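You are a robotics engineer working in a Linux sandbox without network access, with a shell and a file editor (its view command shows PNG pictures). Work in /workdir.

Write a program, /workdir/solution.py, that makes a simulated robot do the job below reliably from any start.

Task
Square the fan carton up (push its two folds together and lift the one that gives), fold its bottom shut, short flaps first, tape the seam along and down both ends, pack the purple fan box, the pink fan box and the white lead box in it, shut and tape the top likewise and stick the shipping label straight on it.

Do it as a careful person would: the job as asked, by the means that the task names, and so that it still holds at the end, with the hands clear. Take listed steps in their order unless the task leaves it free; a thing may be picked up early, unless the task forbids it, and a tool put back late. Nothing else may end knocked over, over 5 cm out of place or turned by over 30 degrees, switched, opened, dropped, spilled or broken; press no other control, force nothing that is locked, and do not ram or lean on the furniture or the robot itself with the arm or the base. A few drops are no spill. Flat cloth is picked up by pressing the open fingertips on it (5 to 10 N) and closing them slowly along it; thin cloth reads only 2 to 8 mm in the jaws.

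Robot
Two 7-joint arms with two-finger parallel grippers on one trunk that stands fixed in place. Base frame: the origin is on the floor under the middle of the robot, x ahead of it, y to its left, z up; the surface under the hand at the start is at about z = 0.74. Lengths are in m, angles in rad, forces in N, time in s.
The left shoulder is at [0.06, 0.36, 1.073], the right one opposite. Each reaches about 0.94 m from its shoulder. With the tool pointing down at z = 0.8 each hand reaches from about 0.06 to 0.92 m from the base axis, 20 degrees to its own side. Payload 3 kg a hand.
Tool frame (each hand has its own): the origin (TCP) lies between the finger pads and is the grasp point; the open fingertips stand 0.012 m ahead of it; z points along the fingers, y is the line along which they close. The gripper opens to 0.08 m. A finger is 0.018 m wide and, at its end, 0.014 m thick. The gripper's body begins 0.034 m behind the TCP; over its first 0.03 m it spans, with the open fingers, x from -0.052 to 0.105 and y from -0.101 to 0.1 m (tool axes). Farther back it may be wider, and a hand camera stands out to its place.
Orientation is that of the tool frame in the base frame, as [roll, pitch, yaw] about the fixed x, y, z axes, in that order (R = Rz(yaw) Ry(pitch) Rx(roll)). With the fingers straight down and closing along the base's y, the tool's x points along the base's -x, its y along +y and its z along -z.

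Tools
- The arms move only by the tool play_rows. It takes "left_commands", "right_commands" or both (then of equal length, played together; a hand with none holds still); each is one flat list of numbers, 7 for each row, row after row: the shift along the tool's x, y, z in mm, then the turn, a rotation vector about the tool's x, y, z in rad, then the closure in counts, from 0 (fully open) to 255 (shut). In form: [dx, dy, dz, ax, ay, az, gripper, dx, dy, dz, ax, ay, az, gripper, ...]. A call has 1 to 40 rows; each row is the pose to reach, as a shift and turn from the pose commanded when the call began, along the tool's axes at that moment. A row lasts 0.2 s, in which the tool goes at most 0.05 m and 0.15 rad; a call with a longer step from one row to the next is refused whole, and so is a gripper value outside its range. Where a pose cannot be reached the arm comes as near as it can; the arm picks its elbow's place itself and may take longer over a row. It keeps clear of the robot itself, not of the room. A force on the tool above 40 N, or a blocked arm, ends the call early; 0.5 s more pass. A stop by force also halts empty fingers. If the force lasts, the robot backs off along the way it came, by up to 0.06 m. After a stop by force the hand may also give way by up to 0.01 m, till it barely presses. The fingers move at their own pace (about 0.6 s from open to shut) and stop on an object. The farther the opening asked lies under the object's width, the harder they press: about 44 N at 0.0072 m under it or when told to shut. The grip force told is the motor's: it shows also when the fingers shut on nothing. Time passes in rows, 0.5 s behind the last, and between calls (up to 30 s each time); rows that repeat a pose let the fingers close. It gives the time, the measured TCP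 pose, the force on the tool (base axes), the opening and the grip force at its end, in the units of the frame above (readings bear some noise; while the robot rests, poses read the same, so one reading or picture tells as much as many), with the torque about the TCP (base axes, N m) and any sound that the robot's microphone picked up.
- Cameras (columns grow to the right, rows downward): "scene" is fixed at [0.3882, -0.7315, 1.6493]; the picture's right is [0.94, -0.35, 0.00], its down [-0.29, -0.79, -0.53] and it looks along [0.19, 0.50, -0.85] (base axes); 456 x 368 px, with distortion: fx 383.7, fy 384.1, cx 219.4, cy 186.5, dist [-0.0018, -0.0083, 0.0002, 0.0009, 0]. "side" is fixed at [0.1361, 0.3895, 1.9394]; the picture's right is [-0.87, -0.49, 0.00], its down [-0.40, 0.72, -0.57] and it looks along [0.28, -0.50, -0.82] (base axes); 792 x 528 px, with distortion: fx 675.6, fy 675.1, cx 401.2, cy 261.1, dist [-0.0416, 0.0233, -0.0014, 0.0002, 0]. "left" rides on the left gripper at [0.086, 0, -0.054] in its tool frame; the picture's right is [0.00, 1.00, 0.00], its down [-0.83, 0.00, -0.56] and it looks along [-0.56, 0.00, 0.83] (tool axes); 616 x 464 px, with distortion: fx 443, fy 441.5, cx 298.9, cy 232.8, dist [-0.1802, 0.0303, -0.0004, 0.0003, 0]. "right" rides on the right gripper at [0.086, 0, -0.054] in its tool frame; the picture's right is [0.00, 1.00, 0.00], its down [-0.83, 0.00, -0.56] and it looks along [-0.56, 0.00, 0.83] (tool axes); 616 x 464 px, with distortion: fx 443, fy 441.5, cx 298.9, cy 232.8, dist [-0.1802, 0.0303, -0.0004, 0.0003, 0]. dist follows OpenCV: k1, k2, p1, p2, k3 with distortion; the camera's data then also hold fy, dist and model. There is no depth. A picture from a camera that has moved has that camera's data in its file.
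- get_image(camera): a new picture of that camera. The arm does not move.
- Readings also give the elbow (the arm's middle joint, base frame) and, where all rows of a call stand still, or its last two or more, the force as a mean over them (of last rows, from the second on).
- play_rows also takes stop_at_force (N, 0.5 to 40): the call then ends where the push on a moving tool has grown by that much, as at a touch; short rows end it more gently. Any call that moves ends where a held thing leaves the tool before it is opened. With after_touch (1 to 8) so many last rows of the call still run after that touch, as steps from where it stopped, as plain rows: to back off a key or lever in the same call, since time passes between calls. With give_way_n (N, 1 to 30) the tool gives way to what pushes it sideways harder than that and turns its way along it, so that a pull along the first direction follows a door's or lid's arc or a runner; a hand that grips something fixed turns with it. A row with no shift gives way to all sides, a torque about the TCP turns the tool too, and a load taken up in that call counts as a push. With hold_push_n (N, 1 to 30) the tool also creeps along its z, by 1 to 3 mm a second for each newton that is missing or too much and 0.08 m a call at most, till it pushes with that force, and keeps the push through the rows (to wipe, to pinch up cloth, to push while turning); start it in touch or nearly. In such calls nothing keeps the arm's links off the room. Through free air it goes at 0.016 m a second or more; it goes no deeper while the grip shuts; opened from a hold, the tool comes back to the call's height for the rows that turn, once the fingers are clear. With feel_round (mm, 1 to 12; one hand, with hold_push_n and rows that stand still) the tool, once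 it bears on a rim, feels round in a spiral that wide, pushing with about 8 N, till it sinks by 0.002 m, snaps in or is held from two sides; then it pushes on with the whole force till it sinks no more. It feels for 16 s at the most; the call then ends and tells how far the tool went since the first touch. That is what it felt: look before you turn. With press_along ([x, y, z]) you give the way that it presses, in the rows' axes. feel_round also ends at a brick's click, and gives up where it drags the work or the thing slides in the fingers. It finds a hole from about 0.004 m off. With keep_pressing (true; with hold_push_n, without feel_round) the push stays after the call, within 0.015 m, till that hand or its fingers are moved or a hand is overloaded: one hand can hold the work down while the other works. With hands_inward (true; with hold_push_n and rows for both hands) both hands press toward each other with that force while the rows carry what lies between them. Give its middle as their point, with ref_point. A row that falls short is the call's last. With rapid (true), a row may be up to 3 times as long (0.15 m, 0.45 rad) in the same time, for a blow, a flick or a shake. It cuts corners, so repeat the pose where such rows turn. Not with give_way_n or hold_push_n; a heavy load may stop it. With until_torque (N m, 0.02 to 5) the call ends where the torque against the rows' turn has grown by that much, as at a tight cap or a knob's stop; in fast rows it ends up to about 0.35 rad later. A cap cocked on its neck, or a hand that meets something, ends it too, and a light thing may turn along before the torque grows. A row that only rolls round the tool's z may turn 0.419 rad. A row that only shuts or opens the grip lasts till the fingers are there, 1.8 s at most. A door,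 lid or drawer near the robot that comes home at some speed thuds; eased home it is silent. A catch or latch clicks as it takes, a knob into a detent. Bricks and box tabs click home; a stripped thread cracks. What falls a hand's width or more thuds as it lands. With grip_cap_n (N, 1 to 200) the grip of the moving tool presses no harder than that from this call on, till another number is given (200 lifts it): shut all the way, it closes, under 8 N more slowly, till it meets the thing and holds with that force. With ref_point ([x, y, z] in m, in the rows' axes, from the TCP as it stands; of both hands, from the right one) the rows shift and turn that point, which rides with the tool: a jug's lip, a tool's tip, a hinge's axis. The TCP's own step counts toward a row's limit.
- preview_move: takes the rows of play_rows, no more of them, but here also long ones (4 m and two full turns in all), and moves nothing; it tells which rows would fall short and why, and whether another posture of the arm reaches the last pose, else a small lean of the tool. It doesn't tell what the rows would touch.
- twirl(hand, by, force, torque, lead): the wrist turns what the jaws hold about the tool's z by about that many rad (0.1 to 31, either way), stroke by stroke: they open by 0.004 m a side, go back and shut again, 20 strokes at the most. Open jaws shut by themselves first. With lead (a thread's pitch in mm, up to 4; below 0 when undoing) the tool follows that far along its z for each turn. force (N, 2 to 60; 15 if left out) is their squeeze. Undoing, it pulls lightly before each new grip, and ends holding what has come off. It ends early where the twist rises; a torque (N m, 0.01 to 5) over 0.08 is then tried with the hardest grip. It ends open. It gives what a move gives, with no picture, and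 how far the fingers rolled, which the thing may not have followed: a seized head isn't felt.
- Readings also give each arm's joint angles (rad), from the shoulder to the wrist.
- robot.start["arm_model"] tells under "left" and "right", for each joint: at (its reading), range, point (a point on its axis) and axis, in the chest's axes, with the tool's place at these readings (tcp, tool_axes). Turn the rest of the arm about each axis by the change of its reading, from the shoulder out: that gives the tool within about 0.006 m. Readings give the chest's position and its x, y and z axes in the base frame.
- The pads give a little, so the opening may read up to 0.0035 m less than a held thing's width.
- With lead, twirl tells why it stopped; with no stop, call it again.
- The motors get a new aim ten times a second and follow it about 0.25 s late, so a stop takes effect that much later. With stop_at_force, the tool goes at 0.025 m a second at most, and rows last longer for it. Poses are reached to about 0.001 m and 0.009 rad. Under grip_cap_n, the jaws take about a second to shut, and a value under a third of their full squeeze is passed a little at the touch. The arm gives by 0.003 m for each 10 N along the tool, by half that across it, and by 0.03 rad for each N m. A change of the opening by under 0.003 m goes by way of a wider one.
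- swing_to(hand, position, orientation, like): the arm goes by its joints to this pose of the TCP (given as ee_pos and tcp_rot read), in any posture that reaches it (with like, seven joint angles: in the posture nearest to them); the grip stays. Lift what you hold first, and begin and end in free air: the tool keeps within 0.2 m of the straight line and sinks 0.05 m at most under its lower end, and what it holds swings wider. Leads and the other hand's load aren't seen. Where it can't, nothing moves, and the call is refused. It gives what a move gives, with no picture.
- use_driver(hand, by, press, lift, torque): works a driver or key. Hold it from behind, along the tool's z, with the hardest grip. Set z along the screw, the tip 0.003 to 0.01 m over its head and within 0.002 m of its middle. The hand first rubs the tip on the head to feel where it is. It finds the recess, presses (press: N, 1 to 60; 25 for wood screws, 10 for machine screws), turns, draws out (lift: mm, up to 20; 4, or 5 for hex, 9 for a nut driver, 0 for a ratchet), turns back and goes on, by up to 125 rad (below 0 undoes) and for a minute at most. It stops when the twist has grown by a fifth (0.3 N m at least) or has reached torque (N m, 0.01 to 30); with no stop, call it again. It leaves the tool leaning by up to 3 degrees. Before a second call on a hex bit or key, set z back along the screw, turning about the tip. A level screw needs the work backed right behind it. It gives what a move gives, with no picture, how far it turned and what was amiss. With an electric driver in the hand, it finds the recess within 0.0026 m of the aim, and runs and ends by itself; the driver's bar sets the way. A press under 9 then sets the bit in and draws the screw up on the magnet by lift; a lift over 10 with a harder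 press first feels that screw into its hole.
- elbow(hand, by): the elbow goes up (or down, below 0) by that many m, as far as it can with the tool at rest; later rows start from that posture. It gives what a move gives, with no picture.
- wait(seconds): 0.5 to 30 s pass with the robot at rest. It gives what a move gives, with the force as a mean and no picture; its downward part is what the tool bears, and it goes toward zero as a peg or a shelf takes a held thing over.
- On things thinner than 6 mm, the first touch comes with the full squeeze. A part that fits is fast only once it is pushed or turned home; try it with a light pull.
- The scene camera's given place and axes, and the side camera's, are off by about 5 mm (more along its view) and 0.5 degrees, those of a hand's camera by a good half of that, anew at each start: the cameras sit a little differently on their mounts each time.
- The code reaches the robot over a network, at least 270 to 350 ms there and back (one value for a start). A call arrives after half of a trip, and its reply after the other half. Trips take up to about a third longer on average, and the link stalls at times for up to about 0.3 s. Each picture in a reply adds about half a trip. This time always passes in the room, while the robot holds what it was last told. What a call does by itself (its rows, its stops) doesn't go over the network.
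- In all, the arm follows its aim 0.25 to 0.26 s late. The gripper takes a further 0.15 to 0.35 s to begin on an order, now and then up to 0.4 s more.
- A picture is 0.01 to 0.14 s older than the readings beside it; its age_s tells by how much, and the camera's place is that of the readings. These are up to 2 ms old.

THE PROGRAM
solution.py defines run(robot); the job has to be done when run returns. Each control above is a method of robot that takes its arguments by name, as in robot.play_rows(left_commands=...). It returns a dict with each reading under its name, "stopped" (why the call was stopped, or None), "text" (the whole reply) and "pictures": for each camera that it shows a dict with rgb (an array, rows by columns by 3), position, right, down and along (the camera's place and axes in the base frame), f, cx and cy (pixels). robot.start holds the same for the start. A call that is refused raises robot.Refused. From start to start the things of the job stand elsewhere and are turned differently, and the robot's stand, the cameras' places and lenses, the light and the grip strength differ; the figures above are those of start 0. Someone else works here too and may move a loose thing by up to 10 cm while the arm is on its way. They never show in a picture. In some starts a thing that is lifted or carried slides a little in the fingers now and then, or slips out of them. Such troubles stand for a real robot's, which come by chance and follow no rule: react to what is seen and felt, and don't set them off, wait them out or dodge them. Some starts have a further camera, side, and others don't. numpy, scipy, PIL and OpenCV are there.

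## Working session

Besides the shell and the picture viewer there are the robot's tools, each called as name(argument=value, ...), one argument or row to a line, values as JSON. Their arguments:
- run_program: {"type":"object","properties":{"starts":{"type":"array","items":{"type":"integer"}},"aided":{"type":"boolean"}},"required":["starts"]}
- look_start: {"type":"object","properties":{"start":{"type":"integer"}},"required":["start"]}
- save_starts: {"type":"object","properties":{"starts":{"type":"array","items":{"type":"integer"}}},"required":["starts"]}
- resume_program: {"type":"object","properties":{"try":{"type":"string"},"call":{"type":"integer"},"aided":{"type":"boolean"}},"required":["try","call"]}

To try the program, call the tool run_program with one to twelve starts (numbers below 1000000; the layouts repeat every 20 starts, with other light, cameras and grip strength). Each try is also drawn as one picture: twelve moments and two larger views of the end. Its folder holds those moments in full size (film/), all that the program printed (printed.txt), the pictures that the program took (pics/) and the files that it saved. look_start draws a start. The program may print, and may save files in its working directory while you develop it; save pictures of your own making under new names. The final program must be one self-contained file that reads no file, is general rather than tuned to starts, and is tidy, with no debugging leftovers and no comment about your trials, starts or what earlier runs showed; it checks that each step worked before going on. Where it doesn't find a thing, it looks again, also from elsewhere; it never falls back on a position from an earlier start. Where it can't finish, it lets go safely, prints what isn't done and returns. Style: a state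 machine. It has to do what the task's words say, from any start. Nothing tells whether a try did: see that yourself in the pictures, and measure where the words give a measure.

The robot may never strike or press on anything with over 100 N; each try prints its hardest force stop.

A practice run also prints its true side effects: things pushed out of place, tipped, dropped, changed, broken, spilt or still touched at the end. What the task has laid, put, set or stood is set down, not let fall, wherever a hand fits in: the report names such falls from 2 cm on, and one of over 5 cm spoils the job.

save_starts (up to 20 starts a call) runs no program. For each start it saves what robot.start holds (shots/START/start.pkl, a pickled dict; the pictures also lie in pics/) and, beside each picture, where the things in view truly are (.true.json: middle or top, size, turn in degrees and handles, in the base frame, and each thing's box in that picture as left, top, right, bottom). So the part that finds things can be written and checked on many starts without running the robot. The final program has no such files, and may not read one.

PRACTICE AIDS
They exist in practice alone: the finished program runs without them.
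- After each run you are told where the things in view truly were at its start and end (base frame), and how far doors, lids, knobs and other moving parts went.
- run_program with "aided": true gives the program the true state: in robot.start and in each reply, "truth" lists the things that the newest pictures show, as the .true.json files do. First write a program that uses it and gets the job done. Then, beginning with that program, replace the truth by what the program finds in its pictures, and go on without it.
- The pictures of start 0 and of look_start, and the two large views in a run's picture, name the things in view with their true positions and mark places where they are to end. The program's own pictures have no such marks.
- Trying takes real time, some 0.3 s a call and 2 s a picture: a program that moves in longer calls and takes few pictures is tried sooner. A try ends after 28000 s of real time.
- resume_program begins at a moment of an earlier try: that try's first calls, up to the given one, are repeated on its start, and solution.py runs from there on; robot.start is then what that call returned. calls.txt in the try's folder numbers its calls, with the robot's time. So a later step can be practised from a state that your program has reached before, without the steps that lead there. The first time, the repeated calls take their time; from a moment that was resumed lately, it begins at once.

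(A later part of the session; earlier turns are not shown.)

```bash
cd /workdir && sed -n 1,420p job.py
```

```text
# ---------------------------------------------------------------------------
# The job
# ---------------------------------------------------------------------------

TAPE_DOWN = 0.051               # how far the tape goes down each end
FIRST_LEAN = -7                 # the gun leans ahead: at first so little that its frame clears the carton's edge,
TOP_LEAN = -15                  # then by this much,
END_LEANS = (-66, -60, -54, -48)    # on the last wall as far as the arm allows, for the jaws bear little twist,
CUT_LEAN = -35                  # and at last so little that its blade meets that wall
LABEL_OFFSET = 0.049            # from the seam to the label's middle
BOX_END = {'purple': -1, 'pink': 1, 'white': 0}  # where each box goes: far end, near end, middle
TRIES = 4                       # how often a state is entered for one step of the job
AFTER_FAILURE = {'make_room': 'survey', 'stand_up': 'check_standing', 'square': 'check_standing', 'fold': 'check_standing',
                 'start_tape': 'fetch_gun', 'run_tape': 'fetch_gun', 'end_tape': 'fetch_gun', 'return_gun': 'check_tape',
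                 'turn_over': 'check_turned', 'pack': 'check_box', 'label': 'check_label'}     # any other is tried again


def chain(stages):
    return [p for stage in stages.values() for p in stage]


def together(*stages):
    """Paths for both hands, from lists of (left, right) poses."""
    return dict(zip(HANDS, map(list, zip(*[pair for stage in stages for pair in stage]))))


def fingertip_on(point, normal, turn, half_span=FINGER_THICKNESS):
    """The pose in which the fingertips just touch a plane, right over a point of it."""
    standoff = FINGER_WIDTH / 2 * abs(normal @ turn[:, 0]) + half_span * abs(normal @ turn[:, 1])
    return pose(point + normal * standoff, turn, at=(0, 0, TIP))


def flap_face(hinge, inward, angle, radius):
    """A point on the outer face of a flap that is folded in by `angle`, and that face's normal."""
    normal = sin(angle) * Z - cos(angle) * inward
    return hinge + radius * (sin(angle) * inward + cos(angle) * Z) + normal * CARD / 2, normal


def raking(hinge, inward, angle, radius, turn):
    """An open, upright hand that straddles a flap, with the edge of its outer pad on it."""
    outer = -np.sign(turn[:, 1] @ inward) * WIDE_OPEN / 2
    return pose(flap_face(hinge, inward, angle, radius)[0], turn, at=(0, outer, TIP))


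def require(condition, complaint):
    if not condition:
        raise Trouble(complaint)


class Job:
    """Each state is a method that does one step, checks it, and returns the next state."""

    def __init__(self, robot):
        self.hands = Hands(robot)
        self.eyes = Eyes(robot, self.hands)
        self.to_do = ['square the carton up', 'shut and tape the bottom', *('pack the %s box' % name for name in BOXES),
                      'shut and tape the top', 'stick the label on']
        self.to_pack = list(BOXES)
        self.carton = self.gun_home = None
        self.gun_grip, self.handle_widths, self.end_lean, self.weight = GUN_GRIP, None, None, None
        self.holding_down = False   # whether the left hand keeps the flaps shut
        self.put_down = None        # how to be rid of what the hands carry

    # ----- finding things and room -----

    def survey(self):
        self.eyes.survey()
        if self.gun_home is None:
            self.gun_home = self.eyes.places['gun']
        return self.make_room

    def find_carton(self, guess, shut=False):
        found = self.eyes.carton(guess, shut)
        require(found, 'the carton is not standing as it should')
        self.carton = found

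    def footprints(self, *names):
        """Points round these things, or else round all that stands on the table beside the carton."""
        return np.vstack([rim_points(BULK[name], self.eyes.places[name]) for name in names or ('gun', 'label', *self.to_pack)])

    def places_along(self, rim, direction, corner, nearest, wished, farthest):
        """Places for the carton in a row from the middle to the right, at an x that suits the table."""
        x = np.clip(wished, self.eyes.edge + nearest, self.eyes.edge + farthest)
        return [Carton(x, y, direction(x, y), corner, rim) for y in np.arange(-0.12, -0.5, -0.005)]

    def station(self, rim):
        """A free place where both arms can fold and tape."""
        others = self.footprints()
        options = self.places_along(rim, lambda x, y: 290 - 140 * x + 88 * y, 90, 0.135, 0.52, 0.22 if self.to_pack else 0.178)
        wished = np.interp(options[0].middle[0], [0.42, 0.52], [-0.17 if self.to_pack else -0.23, -0.14])
        carton = max(options, key=lambda option: (min(option.room(others), 0.03), -abs(option.middle[1] - wished)))
        self.hands.home['right'] = (0.48, min(-0.46, carton.middle[1] - 0.30), 1.38)
        return carton

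    def packers(self, carton, name):
        """The hands that can pick this box up beside the carton and reach into it."""
        place = self.eyes.places[name]
        if carton.room(rim_points([block(0.08, 0.204, 0), block(0.26, 0.03, 0)], place)) < 0.015:
            return []
        return [hand for hand in HANDS if all(norm(p[:2] - self.hands.arms[hand].shoulder[:2]) < 0.77 for p in (place, carton.middle))]

    def packing_place(self):
        """A free place from which as many of the next boxes as can be are packed."""
        others = self.footprints()

        def merit(carton):
            return min(carton.room(others), 0.03), *[bool(self.packers(carton, name)) for name in self.to_pack]

        return max(self.places_along(RIM_UPRIGHT, lambda x, y: 180, 90, 0.13, 0.46, 0.21), key=merit)

    def close_in(self, name, paths_of, clear_of=()):
        """Bring hands to a thing, looking on the way whether it is still there.

        `paths_of(place)` gives each hand's path: where it looks from, where it waits close by, and what follows.
        """
        hands, eyes = self.hands, self.eyes
        doubted = np.full(3, np.inf)
        for _ in range(5):
            last = eyes.places[name]
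            paths = paths_of(last)
            hands.prepare(clear_of, **paths)
            if not eyes.spot(name, eyes.shoot(*paths), last, 0.13, 40):
                eyes.search(name, list(paths)[-1])
            elif norm((eyes.places[name] - last) / [0.025, 0.025, 8]) < 1:
                paths = paths_of(eyes.places[name])
                hands.move(**{hand: path[1] for hand, path in paths.items()}, speed=0.15)
                if eyes.unmoved(name, eyes.shoot(*paths)) or norm((eyes.places[name] - doubted) / [0.004, 0.004, 2]) < 1:
                    return paths
                doubted = eyes.places[name]
                hands.move(**{hand: path[0] for hand, path in paths.items()})
        raise Trouble('cannot get to: %s' % name)

    def room_wanted(self, sign, *names):
        """How much nearer than they should be these things are to the flat carton's left (-1) or right (1) fold."""
        x, y, direction = self.eyes.places['flat']
        out, along = ((self.footprints(*names) - (x, y)) @ np.column_stack([heading(direction), heading(direction + 90)])[:2]).T
        return (np.interp(abs(along), [0.11, 0.12, 0.16, 0.17], [0.031, 0.012, 0.012, -1]) + FLAT_HALF - sign * out).max()

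    def make_room(self):
        """Make room for the fingers beside both folds: shift the gun and slide the carton to the right."""
        hands, places = self.hands, self.eyes.places
        right = heading(places['flat'][2])
        slide = self.room_wanted(-1, 'label', *BOXES)
        slide = slide + 0.004 if slide > 0.003 else 0
        shift = slide + self.room_wanted(1, 'gun')
        if shift > 0.003:
            self.take_gun()
            self.put_gun(places['gun'] + right * (shift + 0.006))
        if slide:
            def path_of(place):
                press = pose(lying(place)[:3, 3] + Z * 0.009, axes(-Z, right), (0, 0, TIP))
                return {'right': [shifted(press, Z * 0.36), shifted(press, Z * 0.2), press]}

            hands.opening['right'] = WIDE_OPEN
            hands.move(right=shifted(self.close_in('flat', path_of)['right'][-1], Z * 0.012))
            require(hands.touch(3, right=-Z * 0.02), 'the flat carton was not felt')
            hands.bear(5, 0.008, right=-Z)
            hands.shift(right=right * slide, speed=0.02, dwell=1)
            hands.shift(right=Z * 0.05)
            places['flat'] = places['flat'] + right * slide
        return self.stand_up

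    # ----- squaring up -----

    def standing_up(self, place, push=0.0115, hold=0.003):
        """Both hands' poses in each stage of opening the flat carton and standing it on its top flaps.

        Each hand aims past its fold: by `push` to make the carton give, and by `hold` to carry it.
        """
        right = heading(place[2])
        foot = lying(place)[:3, 3] + right * (LENGTH - FLAT_HALF)

        def folds(corner, squeeze):
            """Where the folds are, and how the hands lean, when the carton is opened by `corner` on its lowest edge."""
            front = np.degrees(np.arctan2(WIDTH * sin(corner), LENGTH + WIDTH * cos(corner)))
            front *= np.interp(corner, [24, 70], [0, 1])
            end = corner - front
            margin = 0.002 * sin(corner / 2) - squeeze
            left_fold = foot - right * (LENGTH * cos(front) + margin + np.interp(corner, [24, 50], [0.0015, 0]))
            right_fold = foot + right * (WIDTH * cos(end) + margin)
            return (left_fold + Z * (LENGTH * sin(front) + 0.003), np.interp(end, [24, 45, 80], [-16, 5, 50]),
                    right_fold + Z * (WIDTH * sin(end) + np.interp(corner, [24, 90], [-0.002, 0.002])), front - 12)

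        def grips(left_fold, left_lean, right_fold, right_lean):
            edge = (-FINGER_WIDTH / 2, 0, TIP)
            return (pose(left_fold, leaning(-right, left_lean, -right), edge),
                    pose(right_fold, leaning(right, right_lean, right), edge))

        def opened(*stages):
            return [grips(*folds(*stage)) for stage in stages]

        beside = opened((2, -0.008))
        left_fold, left_lean, right_fold, right_lean = folds(135, hold)
        levelled = [grips(left_fold + Z * 0.07 * s, left_lean + (90 - left_lean) * s,
                          right_fold + Z * 0.07 * s, right_lean + (90 - right_lean) * s) for s in (0.25, 0.5, 0.75, 1)]
        axle = (left_fold + right_fold) / 2 + Z * 0.07
        carry = (self.carton.middle - axle) * [1, 1, 0]
        swivel = wrap(self.carton.direction + 47 - place[2])
        rolled = [[shifted(turned(turned(p, right, -90 * s, axle), Z, swivel * s, axle), carry * s) for p in levelled[-1]]
                  for s in np.linspace(0, 1, 7)[1:]]
        return dict(above=[[shifted(p, Z * height) for p in beside[0]] for height in (0.26, 0.10)],
                    beside=beside,
                    pushed=opened((2, push)),
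                    started=opened((4, push), (7, push), (12, push - 0.001), (17, push - 0.0025), (24, push - 0.005), (30, 0.004)),
                    raised=opened((36, 0.002), *[(corner, 0) for corner in np.linspace(42, 132, 16)], (135, hold)),
                    levelled=levelled,
                    rolled=rolled,
                    lowered=[[shifted(p, Z * (TABLE + 0.16 - axle[2])) for p in rolled[-1]]])

    def stand_up(self):
        hands = self.hands
        across = heading(-92)
        others = np.vstack([self.footprints(), self.footprints('label', 'purple', 'pink') + across[:2] * 0.12])
        options = self.places_along(RIM_UPSIDE_DOWN, lambda x, y: 221, 115, 0.13, 0.52, 0.18)
        self.carton = max(options, key=lambda option: min(option.room(others), 0.035))
        hands.opening.update(left=0.04, right=0.04)
        self.close_in('flat', lambda place: together(*self.standing_up(place).values()))
        place, push, hold = self.eyes.places['flat'], 0.0115, 0.003
        inward = dict(left=heading(place[2]), right=-heading(place[2]))

        def play(stage, **options):
            hands.move(**together(self.standing_up(place, push, hold)[stage]), **options)

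        play('beside', speed=0.06)
        play('pushed', speed=0.02, dwell=3)
        push += hands.bear(32, 0.008, **inward)
        play('started', speed=0.025)
        play('raised', speed=0.06, dwell=3)
        self.put_down = self.lower_carton
        hold += hands.bear(7, 0.006, **inward)
        play('levelled', speed=0.06, spin=0.4)
        play('rolled', speed=0.08, spin=0.4)
        play('lowered', speed=0.06)
        hands.touch(2, left=-Z * 0.016, right=-Z * 0.016)
        self.put_down = None
        hands.shift(left=-across * 0.035 + Z * 0.01, right=across * 0.035 + Z * 0.01, speed=0.025)
        hands.shift(left=-across * 0.04 + Z * 0.03, right=across * 0.04 + Z * 0.03, speed=0.04)
        hands.shift(left=-across * 0.03 + Z * 0.05, right=across * 0.03 + Z * 0.05)
        return self.check_standing

    def check_standing(self):
        found = self.eyes.carton(self.carton)
        if not found:
            return self.survey if self.to_pack else self.check_standing
        self.carton = found
        return self.square

    def lower_carton(self):
        drop = min(self.hands.aim[hand][2, 3] for hand in HANDS) - TABLE - 0.03
        self.hands.touch(3, **{hand: -Z * max(drop, 0.001) for hand in HANDS})

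    def carry_carton(self, goal):
        """Pinch both long flaps of the open carton, and set it down square at another place."""
        hands, start = self.hands, self.carton

        def pinches(share, lift):
            c = Carton(*(start.place + (goal.place - start.place) * share), goal.rim)
            return [pose(c.point(along, across, LONG_HINGE + FLAP - 0.025 + lift), axes(-Z, c.end), (0, 0, TIP))
                    for along, across in ((-0.065, -HALF_WIDTH), (0.09, HALF_WIDTH))]

        way = [pinches(share, 0.01) for share in np.linspace(0, 1, 7)]
        hands.opening.update(left=0.05, right=0.05)
        hands.prepare(**together([pinches(0, 0.05), pinches(0, 0)], way, [pinches(1, 0)]))
        hands.move(*pinches(0, 0), speed=0.1)
        hands.grip(left=0, right=0)
        require(all(hands.holds(hand, CARD) for hand in HANDS), 'the flaps were missed')
        self.put_down = self.lower_carton
        hands.move(**together(way), speed=0.08, spin=0.35, dwell=3)
        hands.move(*pinches(1, 0), speed=0.04)
        self.put_down, self.carton = None, goal
        hands.grip(left=0.04, right=0.04)
        hands.shift(left=Z * 0.04, right=Z * 0.04)
        self.find_carton(goal)

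    def square(self):
        goal = self.station(self.carton.rim)
        for _ in range(3):
            self.carry_carton(goal)
            if abs(self.carton.corner - 90) < 3:
                break
        require(abs(self.carton.corner - 90) < 6, 'the carton is not square')
        self.to_do = [step for step in self.to_do if step != 'square the carton up']
        return self.fold

    # ----- folding -----

    def fold(self):
        """Fold the short flaps in, then the long ones; the left hand ends holding them all down."""
        hands, c = self.hands, self.carton

        def poking(hinge, inward, angle, radius, aslant, lean, away=0):
            """Shut fingers on a flap. The hand lies over the near left corner, its narrow side up."""
            point, normal = flap_face(hinge, inward, angle, radius)
            behind = heading(c.direction - aslant)
            return fingertip_on(point + normal * away, normal, leaning(behind, lean, np.cross(behind, Z)))

        near_hinge = c.point(HALF_LENGTH, -0.03, 0)
        near_flap = [poking(near_hinge, -c.end, 0, 0.05, 37, 64, 0.03)]
        near_flap += [poking(near_hinge, -c.end, angle, np.interp(angle, [0, 90], [0.045, 0.027]), 37, 64)
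                      for angle in (0, 15, 30, 45, 60, 75, 85, 92)]

        holder = axes(-Z, -c.side)
        far_hinge = c.point(-HALF_LENGTH, 0.016, 0)
        anchor = pose(far_hinge + Z * 0.076, holder, (0, 0, TIP))
        far_flap = [raking(far_hinge, c.end, angle, 0.074, holder) for angle in (0, 15, 30, 45, 60, 75, 88, 98)]
        leant = turned(far_flap[-1], c.end, -32, c.point(0, 0.016 + FINGER_WIDTH / 2, 0))

        left_hinge = c.point(0.098, -HALF_WIDTH, LONG_HINGE)
        left_flap = [poking(left_hinge, c.side, 0, 0.068, 45, 58, 0.03)]
        left_flap += [poking(left_hinge, c.side, angle, 0.068, 45, np.interp(angle, [0, 90], [58, 40]))
                      for angle in (0, 15, 30, 45, 60, 75, 90)]
        round_the_corner = [shifted(near_flap[-1], Z * 0.015 + c.end * 0.055), shifted(left_flap[0], c.end * 0.05)]

        rake = axes(-Z, c.end)
        right_hinge = c.point(-0.085, HALF_WIDTH, LONG_HINGE)
        right_flap = [raking(right_hinge, -c.side, angle, np.interp(angle, [0, 45, 90], [0.075, 0.07, HALF_WIDTH - 0.04]), rake)
                      for angle in (0, 15, 30, 45, 60, 75, 85, 90)]
        over_the_top = [shifted(leant, Z * 0.02), shifted(far_flap[-1], Z * 0.125 + c.side * 0.03),
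                        shifted(right_flap[0], Z * 0.05 + c.side * 0.03), shifted(right_flap[0], c.side * 0.03)]
        beside, straddle, aside = self.holds()

        hands.opening.update(left=0, right=0.05)
        hands.prepare(left=[shifted(near_flap[0], -c.side * 0.06 + Z * 0.08), *near_flap, *round_the_corner, *left_flap],
                      right=[shifted(anchor, Z * 0.05), anchor, *far_flap, leant, *over_the_top, *right_flap])
        hands.move(right=anchor, speed=0.1)
        hands.grip(right=0)
        require(hands.holds('right', CARD), 'the far flap was missed')
        hands.move(left=near_flap[0])
        hands.move(left=near_flap, speed=0.05)
        hands.grip(right=WIDE_OPEN)
        hands.move(right=far_flap, speed=0.07)
        hands.move(left=round_the_corner + left_flap[:1], right=leant, speed=0.12)
        hands.move(left=left_flap, speed=0.06)
        hands.move(right=over_the_top, speed=0.15)
        hands.move(right=right_flap, speed=0.07)
        hands.shift(right=-Z * 0.002, speed=0.02)
        hands.shift(left=Z * 0.04 - c.side * 0.13)
        hands.opening['left'] = WIDE_OPEN
        hands.prepare(left=[beside, straddle, aside, beside], clear_of=self.tape_path(END_LEANS[-1]))
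        hands.move(left=shifted(straddle, Z * 0.012), speed=0.12)
        hands.move(left=shifted(straddle, -Z * 0.002), speed=0.04, dwell=2)
        hands.shift(right=Z * 0.05, dwell=2)
        hands.bear(13, 0.012, left=-Z)
        self.carton = self.eyes.seam(c)
        self.holding_down = True
        return self.fetch_gun

    def holds(self):
        """The left hand beside the carton; its open fingertips on both long flaps; on the left one, off the tape's way."""
        c = self.carton
        straddle, aside = (fingertip_on(c.point(along, across, LID), Z, leaning(side, lean, side), 0.054) for along, across, side, lean
                           in ((0.075, 0, heading(c.direction - 45), 38), (0.04, -0.07, -c.side, 22)))
        return shifted(straddle, Z * 0.07 - c.side * 0.11 - c.end * 0.03), straddle, aside

    # ----- taping -----

    @staticmethod
    def gun_path(place):
        grip = lying(place) @ pose(ROLLER_FROM_ROLL) @ GUN_GRIP
        return {'right': [grip @ pose((0.03, 0, -0.26)), shifted(grip, Z * 0.07), grip]}

    def take_gun(self):
        hands = self.hands
        hands.opening['right'] = 0.056
        grip = self.close_in('gun', self.gun_path)['right'][-1]
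        hands.move(right=grip, speed=0.06)
        hands.grip(right=0)
        require(hands.holds('right', HANDLE_WIDTH), 'the tape gun was missed')
        self.put_down, self.handle_widths = self.withdraw_gun, self.eyes.handle_widths()
        hands.shift(right=Z * 0.08, speed=0.06)
        hands.arms['right'].overhang = HANDLE_END

    def put_gun(self, place):
        hands = self.hands
        _, above, grip = self.gun_path(place)['right']
        if norm(step_between(hands.aim['right'], above)[0]) > 0.1:
            hands.prepare(right=[above, grip])
        hands.move(right=[above, shifted(grip, Z * 0.02)], speed=0.1)
        hands.touch(5, right=-Z * 0.03)
        hands.grip(right=0.052)
        self.put_down, self.eyes.places['gun'] = None, place
        hands.arms['right'].overhang = CAMERA
        hands.shift(right=Z * 0.08)

    def withdraw_gun(self):
        """Take the gun off whatever it touches and put it back, if it is still in the hand."""
        hands = self.hands
        if hands.gap('right') > HANDLE_WIDTH / 2:
            hands.shift(right=np.clip(hands.force('right') * 0.003, -0.012, 0.012) * [1, 1, 0] + Z * 0.005, speed=0.04)
            hands.shift(right=Z * 0.1, speed=0.08)
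            self.put_gun(self.gun_home)

    def fetch_gun(self):
        self.take_gun()
        return self.start_tape

    def gun_pose(self, along, up, lean):
        """The tool, when the roller is at this place on the seam and the handle leans back by `lean`."""
        c = self.carton
        return pose(c.point(along, 0, LID + up), rotation(c.side, -lean) @ axes(c.side, -Z)) @ self.gun_grip

    def tape_path(self, end_lean):
        out = OUTER_LENGTH + ROLLER
        stages = ((-out - 0.010, 0.04, TOP_LEAN), (-out - 0.010, -TAPE_DOWN, FIRST_LEAN), (-out, 0, TOP_LEAN),
                  (-0.02, ROLLER, TOP_LEAN), (OUTER_LENGTH, ROLLER, -30), (out, -0.012, end_lean), (out, -TAPE_DOWN, end_lean),
                  (out + 0.02, -0.045, CUT_LEAN), (out + 0.025, -0.02, -30), (out + 0.03, 0.06, -10))
        return [self.gun_pose(*stage) for stage in stages]

    def feel_wall(self, along, up, lean):
        """Bring the roller from this place against an end wall. Tells where along the seam it then is."""
        hands = self.hands
        inward = -np.sign(along) * self.carton.end
        hands.move(right=self.gun_pose(along, up, lean), speed=0.06, spin=0.3, dwell=3)
        lever = np.cross(self.carton.point(along, 0, LID + up) - hands.aim['right'][:3, 3], -inward)
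        idle, stiffness = hands.torque('right'), GRIP_STIFFNESS / (lever @ lever)
        gone = hands.bear(2, 0.028, lambda: (hands.torque('right') - idle) @ lever / (lever @ lever), stiffness, right=inward)
        return along - np.sign(along) * (gone - 2 / stiffness)
```

```bash
cd /workdir && sed -n 420,760p job.py; cat dev.py
```

```text
    def roll_on_wall(self, along, *stages):
        """Roll through these heights and leans, with the wrist twisted as if the wall were so much farther inward.

        The jaws give beyond some torque, which keeps the push even.
        """
        for up, lean, beyond in stages:
            tool = self.gun_pose(along - np.sign(along) * 0.002, up, lean)
            lever = np.cross(self.carton.point(along, 0, LID + up) - tool[:3, 3], -np.sign(along) * self.carton.end)
            self.hands.move(right=turned(tool, lever, np.degrees(beyond / norm(lever)), tool[:3, 3]), speed=0.025, spin=0.2, dwell=2)

    def rips(self):
        """How often the tape has been heard coming off the roll, once in every 3 cm, since it last snapped."""
        return ' '.join(self.hands.heard).split('snap')[-1].count('rip')

    def start_tape(self):
        """Stick the tape's end on the far wall and roll it up to the edge."""
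        hands = self.hands
        self.gun_grip = GUN_GRIP
        self.end_lean = min(END_LEANS, key=lambda lean: hands.plan(right=self.tape_path(lean))['right'][2] + lean / 12)
        path = self.tape_path(self.end_lean)
        hands.move(right=pose(hands.home['right'], path[0][:3, :3], WRIST), speed=0.1, spin=0.4)
        hands.prepare(right=path)
        pivot = handle_pivot(self.handle_widths, self.eyes.handle_widths())
        require(abs(pivot) < 8, 'the tape gun has slid in the fingers')
        self.gun_grip = GUN_GRIP @ pose(turn=rotation(Y, -pivot * (pivot > 1.1)))
        if self.holding_down:
            hands.bear(13, 0.012, left=-Z)
        hands.move(right=self.tape_path(self.end_lean)[:2], speed=0.08, dwell=3)
        self.weight = hands.force('right')[2]
        for firmness in (1, 1.4, 1.8):
            hands.heard.clear()
            wall = self.feel_wall(-OUTER_LENGTH - ROLLER - 0.008, -TAPE_DOWN, FIRST_LEAN)
            self.roll_on_wall(wall, (-TAPE_DOWN, FIRST_LEAN, 0.007 * firmness), (-0.034, -10, 0.009 * firmness),
                              (-0.012, TOP_LEAN, 0.011 * firmness))
            if self.rips() > 1:
                break
            hands.move(right=self.gun_pose(wall - 0.012, -0.012, TOP_LEAN), speed=0.04)
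        require(self.rips(), 'the tape did not take')
        c = self.carton
        self.carton = Carton(*c.point(wall + OUTER_LENGTH + ROLLER, 0, 0)[:2], c.direction, c.corner, c.rim)
        return self.run_tape

    def run_tape(self):
        """Roll the tape along the seam; half way, the left hand steps aside."""
        hands = self.hands

        def roll(depth, *stages):
            for along, lean in stages:
                hands.move(right=self.gun_pose(along, ROLLER - depth, lean), speed=0.04, spin=0.3, dwell=2)
                depth += hands.bear(8, 0.025, lambda: hands.force('right')[2] - self.weight, right=-Z)
            return depth

        hands.move(right=[self.gun_pose(-OUTER_LENGTH - ROLLER + 0.007, 0, TOP_LEAN),
                          self.gun_pose(-OUTER_LENGTH - ROLLER + 0.010, 0.012, TOP_LEAN)], speed=0.03)
        sunk = roll(0, (-OUTER_LENGTH + 0.008, TOP_LEAN), (-0.07, TOP_LEAN), (-0.02, TOP_LEAN))
        require(self.rips() > 3, 'the tape did not follow the seam')
        if self.holding_down:
            aside = self.holds()[-1]
            hands.move(left=[shifted(hands.aim['left'], Z * 0.03), shifted(aside, Z * 0.03), aside], dwell=2)
            hands.bear(14, 0.012, left=-Z)
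        roll(sunk, (0.05, -18), (OUTER_LENGTH - 0.008, -28))
        return self.end_tape

    def end_tape(self):
        """Roll the tape down the near wall and cut it."""
        hands, lean = self.hands, self.end_lean
        off_wall = OUTER_LENGTH + ROLLER + 0.007
        hands.move(right=[self.gun_pose(OUTER_LENGTH + 0.014, 0.011, -38), self.gun_pose(off_wall, -0.003, lean)], speed=0.03, spin=0.3)
        hands.heard.clear()
        for firmness in (1, 1.4, 1.8):
            wall = self.feel_wall(off_wall, -0.012, lean)
            self.roll_on_wall(wall, (-0.012, lean, 0.006 * firmness), (-0.032, lean, 0.008 * firmness), (-TAPE_DOWN, lean, 0.01 * firmness))
            if self.rips() > 1:
                break
            hands.move(right=self.gun_pose(off_wall, -TAPE_DOWN, lean), speed=0.04)
        self.roll_on_wall(wall, (-TAPE_DOWN, CUT_LEAN, 0.004))
        hands.move(right=self.tape_path(lean)[-3:], speed=0.06, spin=0.4)
        require('snap' in hands.heard, 'the tape was not cut')
        if self.holding_down:
            hands.move(left=[shifted(hands.aim['left'], Z * 0.04), self.holds()[0]])
            self.holding_down = False
        hands.park('left')
        return self.return_gun

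    def return_gun(self):
        self.put_gun(self.gun_home)
        return self.check_tape

    def check_tape(self):
        self.find_carton(self.carton, shut=True)
        if not self.eyes.taped(self.carton):
            return self.fetch_gun
        self.to_do.pop(0)
        return self.turn_over if self.to_pack else self.label

    # ----- turning over -----

    def turn_over(self):
        hands, c, goal = self.hands, self.carton, self.packing_place()
        grip_height = 0.018 - WALL

        def clamp(middle, across, roll, pitch, gap):
            """Open fingertips on both long walls, rolled about the line between them, the wrists raised by `pitch`."""
            poses = []
            for sign in (-1, 1):
                flat = pose(middle + sign * across * (OUTER_WIDTH + gap), rotation(across, roll) @ axes(-sign * across, -Z), (0, 0, TIP))
                edge = flat[:3, 3] + flat[:3, 2] * TIP + Z * FINGER_WIDTH / 2
                poses.append(turned(flat, np.cross(sign * across, Z), pitch, edge))
            return poses

        start, end = c.point(0, 0, grip_height), goal.point(0, 0, -WALL - grip_height)
        across, squeeze = heading(c.direction + 90), -0.003

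        def aloft(share):
            return (start + (end - start) * share) * [1, 1, 0] + Z * (TABLE + 0.225)

        approach = [clamp(start + Z * 0.13, across, 0, 40, 0.02), clamp(start, across, 0, 40, 0.02)]
        clamped = [clamp(start, across, 0, 40, squeeze)]
        lifted = [clamp(aloft(s), heading(c.direction + 90 + (goal.direction - c.direction) * s), 0, 40 * (1 - s * s), squeeze)
                  for s in np.linspace(0, 1, 11)]
        rolled = [clamp(aloft(1), goal.side, roll, 0, squeeze) for roll in np.linspace(0, -180, 13)[1:]]
        lowered = [clamp(aloft(1) + (end + Z * 0.008 - aloft(1)) * s, goal.side, -180, 31 * min(1, 2 * s), squeeze)
                   for s in np.linspace(0, 1, 7)[1:]]
        released = [clamp(end + Z * up, goal.side, -180, 31, gap) for up, gap in ((0, 0.012), (0.03, 0.03), (0.16, 0.05))]

        hands.opening.update(left=WIDE_OPEN, right=WIDE_OPEN)
        hands.prepare(**together(approach, clamped, lifted, rolled, lowered, released))
        hands.move(**together(approach), speed=0.12)
        hands.move(**together(clamped), speed=0.025, dwell=2)
        self.put_down = self.lower_carton
        hands.move(**together(lifted), speed=0.07, spin=0.4)
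        hands.move(**together(rolled), speed=0.07, spin=0.5)
        self.carton = goal
        hands.move(**together(lowered), speed=0.07, spin=0.4)
        hands.touch(3, left=-Z * 0.016, right=-Z * 0.016)
        self.put_down = None
        hands.move(**together(released), speed=0.08)
        return self.check_turned

    def check_turned(self):
        upright = self.carton.rim == RIM_UPRIGHT
        self.find_carton(self.carton, shut=not upright)
        return self.pack if upright else self.turn_over

    # ----- packing -----

    def packing(self, name, place, flip, camera):
        """The stages of putting a box in the carton, across it, with the camera to the left (-1) or right (1).

        The hand only fits in the middle. From there a fan box is shoved towards its end: by rolling the open hand,
        then with shut fingers behind it, and at last by opening them.
        """
        c, towards = self.carton, BOX_END[name]
        length, width, height = BOXES[name]
        grip = height - (0.022 if towards else 0.014)
        hold = (min(0.02, length / 5), 0, TIP)
        floor, tallest = CARD / 2 - WALL, BOXES['pink'][2]
        pick = pose(lying(place)[:3, 3] + Z * grip, axes(-Z, heading(place[2] + flip)), hold)

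        def carried(along, up):
            return pose(c.point(along * towards, 0, up), axes(-Z, camera * c.side), hold)

        def inside(along, up, roll, pad=0):
            """The fingertips, or the pad this far behind their middle, over the boxes' tops; the wrist rolled back."""
            turn = rotation(np.cross(c.end, Z), towards * roll) @ leaning(-camera * c.side, 10, camera * c.side)
            behind = -towards * np.sign(turn[:, 1] @ c.end) * pad
            return pose(c.point(along * towards, 0, floor + tallest + up), turn, (0, behind, TIP))

        over, rest = carried(0, FLAP + 0.025 + grip), floor + max(grip, tallest - 0.043)
        stages = dict(reach=[pick @ pose((0.04, 0, -0.25)), shifted(pick, Z * 0.055)],
                      pick=[pick],
                      carry=[shifted(pick, Z * (over[2, 3] - pick[2, 3])), over],
                      lower=[carried(0, rest + 0.02)])
        if towards:
            pad = width / 2 + 0.005
            stages.update(shove=[inside(-pad, -0.016, 0, pad), inside(0.011, -0.013, 19, pad), inside(0.007, 0.012, 17, pad),
                                 inside(0, 0.014, 0)],
                          behind=[inside(-0.019, 0.008, -10)],
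                          push=[inside(-0.019, -0.016, -10), inside(0.011, -0.016, 0)],
                          leave=[inside(0, -0.010, 0), carried(0, floor + tallest + 0.03), over])
        else:
            stages.update(leave=[over])
        return stages

    def pack(self):
        hands, name = self.hands, self.to_pack[0]
        width = BOXES[name][1]

        def put_back():
            if hands.gap(hand) > width / 2:
                high, above = stages['carry'][hand][0], stages['reach'][hand][-1]
                hands.move(**{hand: [shifted(hands.aim[hand], Z * (high - hands.aim[hand])[2, 3]), high, above]}, speed=0.1)
                hands.touch(3, **{hand: -Z * 0.06})

        def path_of(place, flip, camera):
            return chain(self.packing(name, place, flip, camera))

        if not self.packers(self.carton, name):
            self.carry_carton(self.packing_place())
        ways = [(hand, flip, camera) for hand in self.packers(self.carton, name) or HANDS for flip in (0, 180) for camera in (-1, 1)]
        hand, flip, camera = min(ways, key=lambda way: hands.strain(way[0], path_of(self.eyes.places[name], *way[1:])))
        hands.park(other(hand))
        hands.opening[hand] = width + 0.02
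        self.close_in(name, lambda place: {hand: path_of(place, flip, camera)})
        stages = {key: {hand: stage} for key, stage in self.packing(name, self.eyes.places[name], flip, camera).items()}
        hands.move(**stages['pick'], speed=0.05)
        hands.grip(**{hand: 0})
        require(hands.holds(hand, width), 'the %s box was missed' % name)
        self.put_down = put_back
        hands.move(**stages['carry'], speed=0.15)
        require(not hands.move(**stages['lower'], speed=0.025, stop_at_force=8), 'the %s box does not go in' % name)
        hands.touch(3, **{hand: -Z * (0.028 if BOX_END[name] else 0.022)})
        self.put_down = None
        hands.grip(**{hand: width + 0.01})
        if BOX_END[name]:
            hands.move(**stages['shove'], speed=0.03, spin=0.3)
            hands.grip(**{hand: 0})
            hands.move(**stages['behind'], speed=0.04, dwell=2)
            require(not hands.touch(4, **{hand: -Z * 0.024}), 'the %s box was not shoved aside' % name)
            hands.move(**stages['push'], speed=0.03, spin=0.3)
            hands.grip(**{hand: 0.04})
            hands.grip(**{hand: 0.072})
            hands.grip(**{hand: 0.03})
        hands.move(**stages['leave'], speed=0.1)
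        return self.check_box

    def check_box(self):
        name = self.to_pack[0]
        self.find_carton(self.carton)
        if self.eyes.inside(self.carton, name, BOX_END[name]):
            self.to_pack.pop(0)
            self.to_do.pop(0)
        return self.pack if self.to_pack else self.square

    # ----- labelling -----

    def labelling(self, place, skew):
        """The stages in which the left hand peels the label off by its free end and lays it on a long flap, far end first."""
        c, free_end = self.carton, heading(place[2])

        def pinching(point, behind, pitch):
            """The fingertips on this point of a label that slopes down ahead, at an angle of `skew` to its length."""
            in_line = axes(-behind * cos(pitch) - Z * sin(pitch), np.cross(behind, Z))
            return pose(point, in_line @ rotation(Y, skew), (0, 0, TIP))

        def laying(angle, pitch, up=0):
            return pinching(c.point(-0.049 + 0.096 * cos(angle), -LABEL_OFFSET, LID + 0.096 * sin(angle) + up), c.end, pitch)

        pinch = pinching(lying(place)[:3, 3] + free_end * (LABEL_LENGTH / 2 - 0.015) + Z * (FEEDER_HEIGHT + 0.003), free_end, 36)
        laid = laying(19, 46)
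        return dict(reach=[shifted(pinch @ pose(-Z * 0.10), Z * 0.13), shifted(pinch, free_end * 0.04 + Z * 0.05)],
                    pinch=[shifted(pinch, free_end * 0.035), pinch],
                    peel=[shifted(pinch, Z * 0.105 - free_end * 0.037), shifted(pinch, Z * 0.17 - free_end * 0.02)],
                    carry=[laying(49, 36, 0.07), laying(49, 36, 0.01)],
                    lay=[laying(49, 36, 0.002), laying(40, 38), laying(30, 42), laid],
                    leave=[shifted(laid, c.end * 0.045), shifted(laid, c.end * 0.05 + Z * 0.06), shifted(laid, Z * 0.08 - c.side * 0.15)])

    def label(self):
        hands, eyes, c = self.hands, self.eyes, self.carton
        away = unit(c.side - c.end)
        dabs = [fingertip_on(c.point(along, -LABEL_OFFSET, LID + 0.008), Z, leaning(away, 22, away))
                for along in np.linspace(-0.044, 0.046, 6)]
        hands.opening.update(left=0.032, right=0)
        skew = min((0, 15, 30), key=lambda skew: hands.strain('left', chain(self.labelling(eyes.places['label'], skew))) + skew / 100)
        hands.park('right')
        self.close_in('label', lambda place: {'left': chain(self.labelling(place, skew))}, clear_of=dabs)
        stages = self.labelling(eyes.places['label'], skew)
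        hands.move(left=stages['pinch'], speed=0.05)
        hands.grip(left=0.010)
        hands.shift(left=Z * 0.010, speed=0.04)
        hands.grip(left=0)
        hands.move(left=stages['peel'], speed=0.04)
        hands.go_home('right')
        hands.move(left=stages['carry'], speed=0.12)
        hands.move(left=stages['lay'], speed=0.03)
        hands.prepare(right=[shifted(dabs[0], c.side * 0.12 + Z * 0.06), *dabs])
        for dab in dabs:
            hands.move(right=dab, speed=0.08)
            require(hands.touch(6, right=-Z * 0.018), 'the lid was not felt')
            hands.bear(12, 0.008, right=-Z)
            if dab is dabs[0]:
                hands.grip(left=0.024)
                hands.move(left=stages['leave'], speed=0.04)
                hands.go_home('left')
            hands.move(right=dab, speed=0.04)
        hands.shift(right=Z * 0.08)
        return self.check_label

    def check_label(self):
        self.find_carton(self.carton, shut=True)
        askew = self.eyes.label_on(self.carton, -LABEL_OFFSET)
        if askew is None:
            return self.label
        self.to_do = ['straighten the label'] if abs(askew) > 8 else []
        return None

    # ----- after a failure -----

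    def let_go(self):
        """Set down what is carried, and take the hands up and away; but not one that keeps the flaps shut."""
        hands = self.hands
        free = ['right'] if self.holding_down else HANDS
        hands.settle(*free)
        if self.put_down:
            self.put_down()
        self.put_down, hands.arms['right'].overhang = None, CAMERA
        hands.grip(**{hand: min(hands.gap(hand) + 0.016, WIDE_OPEN) for hand in free})
        hands.shift(**{hand: Z * 0.01 - hands.aim[hand][:3, 2] * 0.03 for hand in free}, speed=0.05)
        hands.shift(**{hand: Z * np.clip(TABLE + 0.28 - hands.aim[hand][2, 3], 0.001, 0.2) for hand in free}, speed=0.1)


def attempt(action):
    """What the action returns, and whether it ran to its end."""
    try:
        return action(), True
    except Exception as trouble:
        print('  %s failed: %s' % (action.__name__, trouble))
        return None, False


def run(robot):
    job = Job(robot)
    state, entered = job.survey, Counter()
    while state and entered[state, job.to_do[0]] < TRIES:
        print(state.__name__)
        entered[state, job.to_do[0]] += 1
        following, worked = attempt(state)
        if not worked and any(attempt(job.let_go)[1] for _ in range(TRIES)):
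            following = getattr(job, AFTER_FAILURE.get(state.__name__, state.__name__))
        state = following
    if job.to_do:
        job.holding_down = False
        attempt(job.let_go)
    print('Not done: %s.' % '; '.join(job.to_do) if job.to_do else 'All done.')

_run=run
def run(robot):
    import pickle, builtins, sys, linecache, traceback
    np.set_printoptions(precision=4, suppress=True, linewidth=160)
    class Proxy:
        def __init__(s):
            s.Refused=robot.Refused; s.old=[]; s.f=open('log.pkl','wb'); s.n=0; s.truth={}
            if REPLAY:
                with open('/workdir/runs/%s/log.pkl'%REPLAY[0],'rb') as f:
                    for i in range(REPLAY[1]+1): s.old.append(pickle.load(f))
                s.start=pickle.loads(s.old[0][2])
            else:
                s.start=robot.start
                if 'arm_model' not in s.start: s.start=dict(s.start,arm_model=pickle.load(open('/workdir/shots/6/start.pkl','rb'))['arm_model'])
            s.keep('start',{},s.start)
        def keep(s,name,kw,r):
            f=sys._getframe(2); where=[]
            while f:
                if type(f.f_locals.get('self')).__name__ not in('Hands','Arm') and f.f_code.co_name not in('run','<module>','attempt','att','wrapped','g') and f.f_globals is globals(): where.append((f.f_code.co_name,f.f_lineno))
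                f=f.f_back
            if isinstance(r,dict):
                for t in r.get('truth',[]): s.truth[t['name']]=t
            pickle.dump((name,dict(kw,where=where),pickle.dumps(r)),s.f); s.f.flush()
        def __getattr__(s,name):
            def call(**kw):
                s.n+=1
                if s.n<len(s.old):
                    nm,k,r=s.old[s.n]; r=pickle.loads(r)
                    if nm!=name: raise SystemExit('replay diverged at %d: %s was %s'%(s.n,name,nm))
                    for a in kw:
                        if a.endswith('commands') and (a not in k or len(k[a])!=len(kw[a]) or np.abs(np.array(k[a])-kw[a]).max()>0.05): _print('replay differs at',s.n)
                else:
                    try: r=getattr(robot,name)(**kw)
                    except robot.Refused as e: r=str(e)
                s.keep(name,kw,r)
                if isinstance(r,str): raise robot.Refused(r)
                return r
            return call
    _print=builtins.print
    px=Proxy()
    def quiet(*a,**k):
        if px.n>=len(px.old): _print('#%d'%px.n,*a,**k)
    globals()['print']=quiet
    _find=Shape.find; notes=open('finds.pkl','wb')
    def find(s,pictures,guess,*a,**k):
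        r=_find(s,pictures,guess,*a,**k); f=sys._getframe(1)
        pickle.dump((px.n,f.f_code.co_name,f.f_locals.get('name','carton'),np.array(guess),r,dict(px.truth)),notes); notes.flush()
        return r
    Shape.find=find
    if LENIENT:
        def lenient(ok,why):
            if not ok: print('WARN',why)
        globals()['require']=lenient
    def watch(name,forced):
        f=getattr(Eyes,name)
        def g(*a):
            r=f(*a); print('  ',name,r)
            return forced if name in FORCED else r
        setattr(Eyes,name,g)
    watch('taped',True); watch('inside',True); watch('label_on',0)
    _hp=handle_pivot
    def hp(*a): r=_hp(*a); print('   pivot %.1f'%r); return r
    globals()['handle_pivot']=hp
    _att=attempt
    def att(action):
        def wrapped():
            try: return action()
            except Exception as e:
                if not isinstance(e,(Trouble,robot.Refused)): print(traceback.format_exc()[-600:])
                raise
        wrapped.__name__=action.__name__
        return _att(wrapped)
    globals()['attempt']=att
    def quiet(*a,**k):
        if len(a)==1 and hasattr(Job,str(a[0])): open('states.txt','a').write('%d %s\n'%(px.n,a[0]))
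        else: _print('#%d'%px.n,*a,**k)
    globals()['print']=quiet
    try: _run(px)
    except (Trouble,robot.Refused) as e:
        print('ABORT',e)
        try: px.get_image(camera='side')
        except robot.Refused: pass
```

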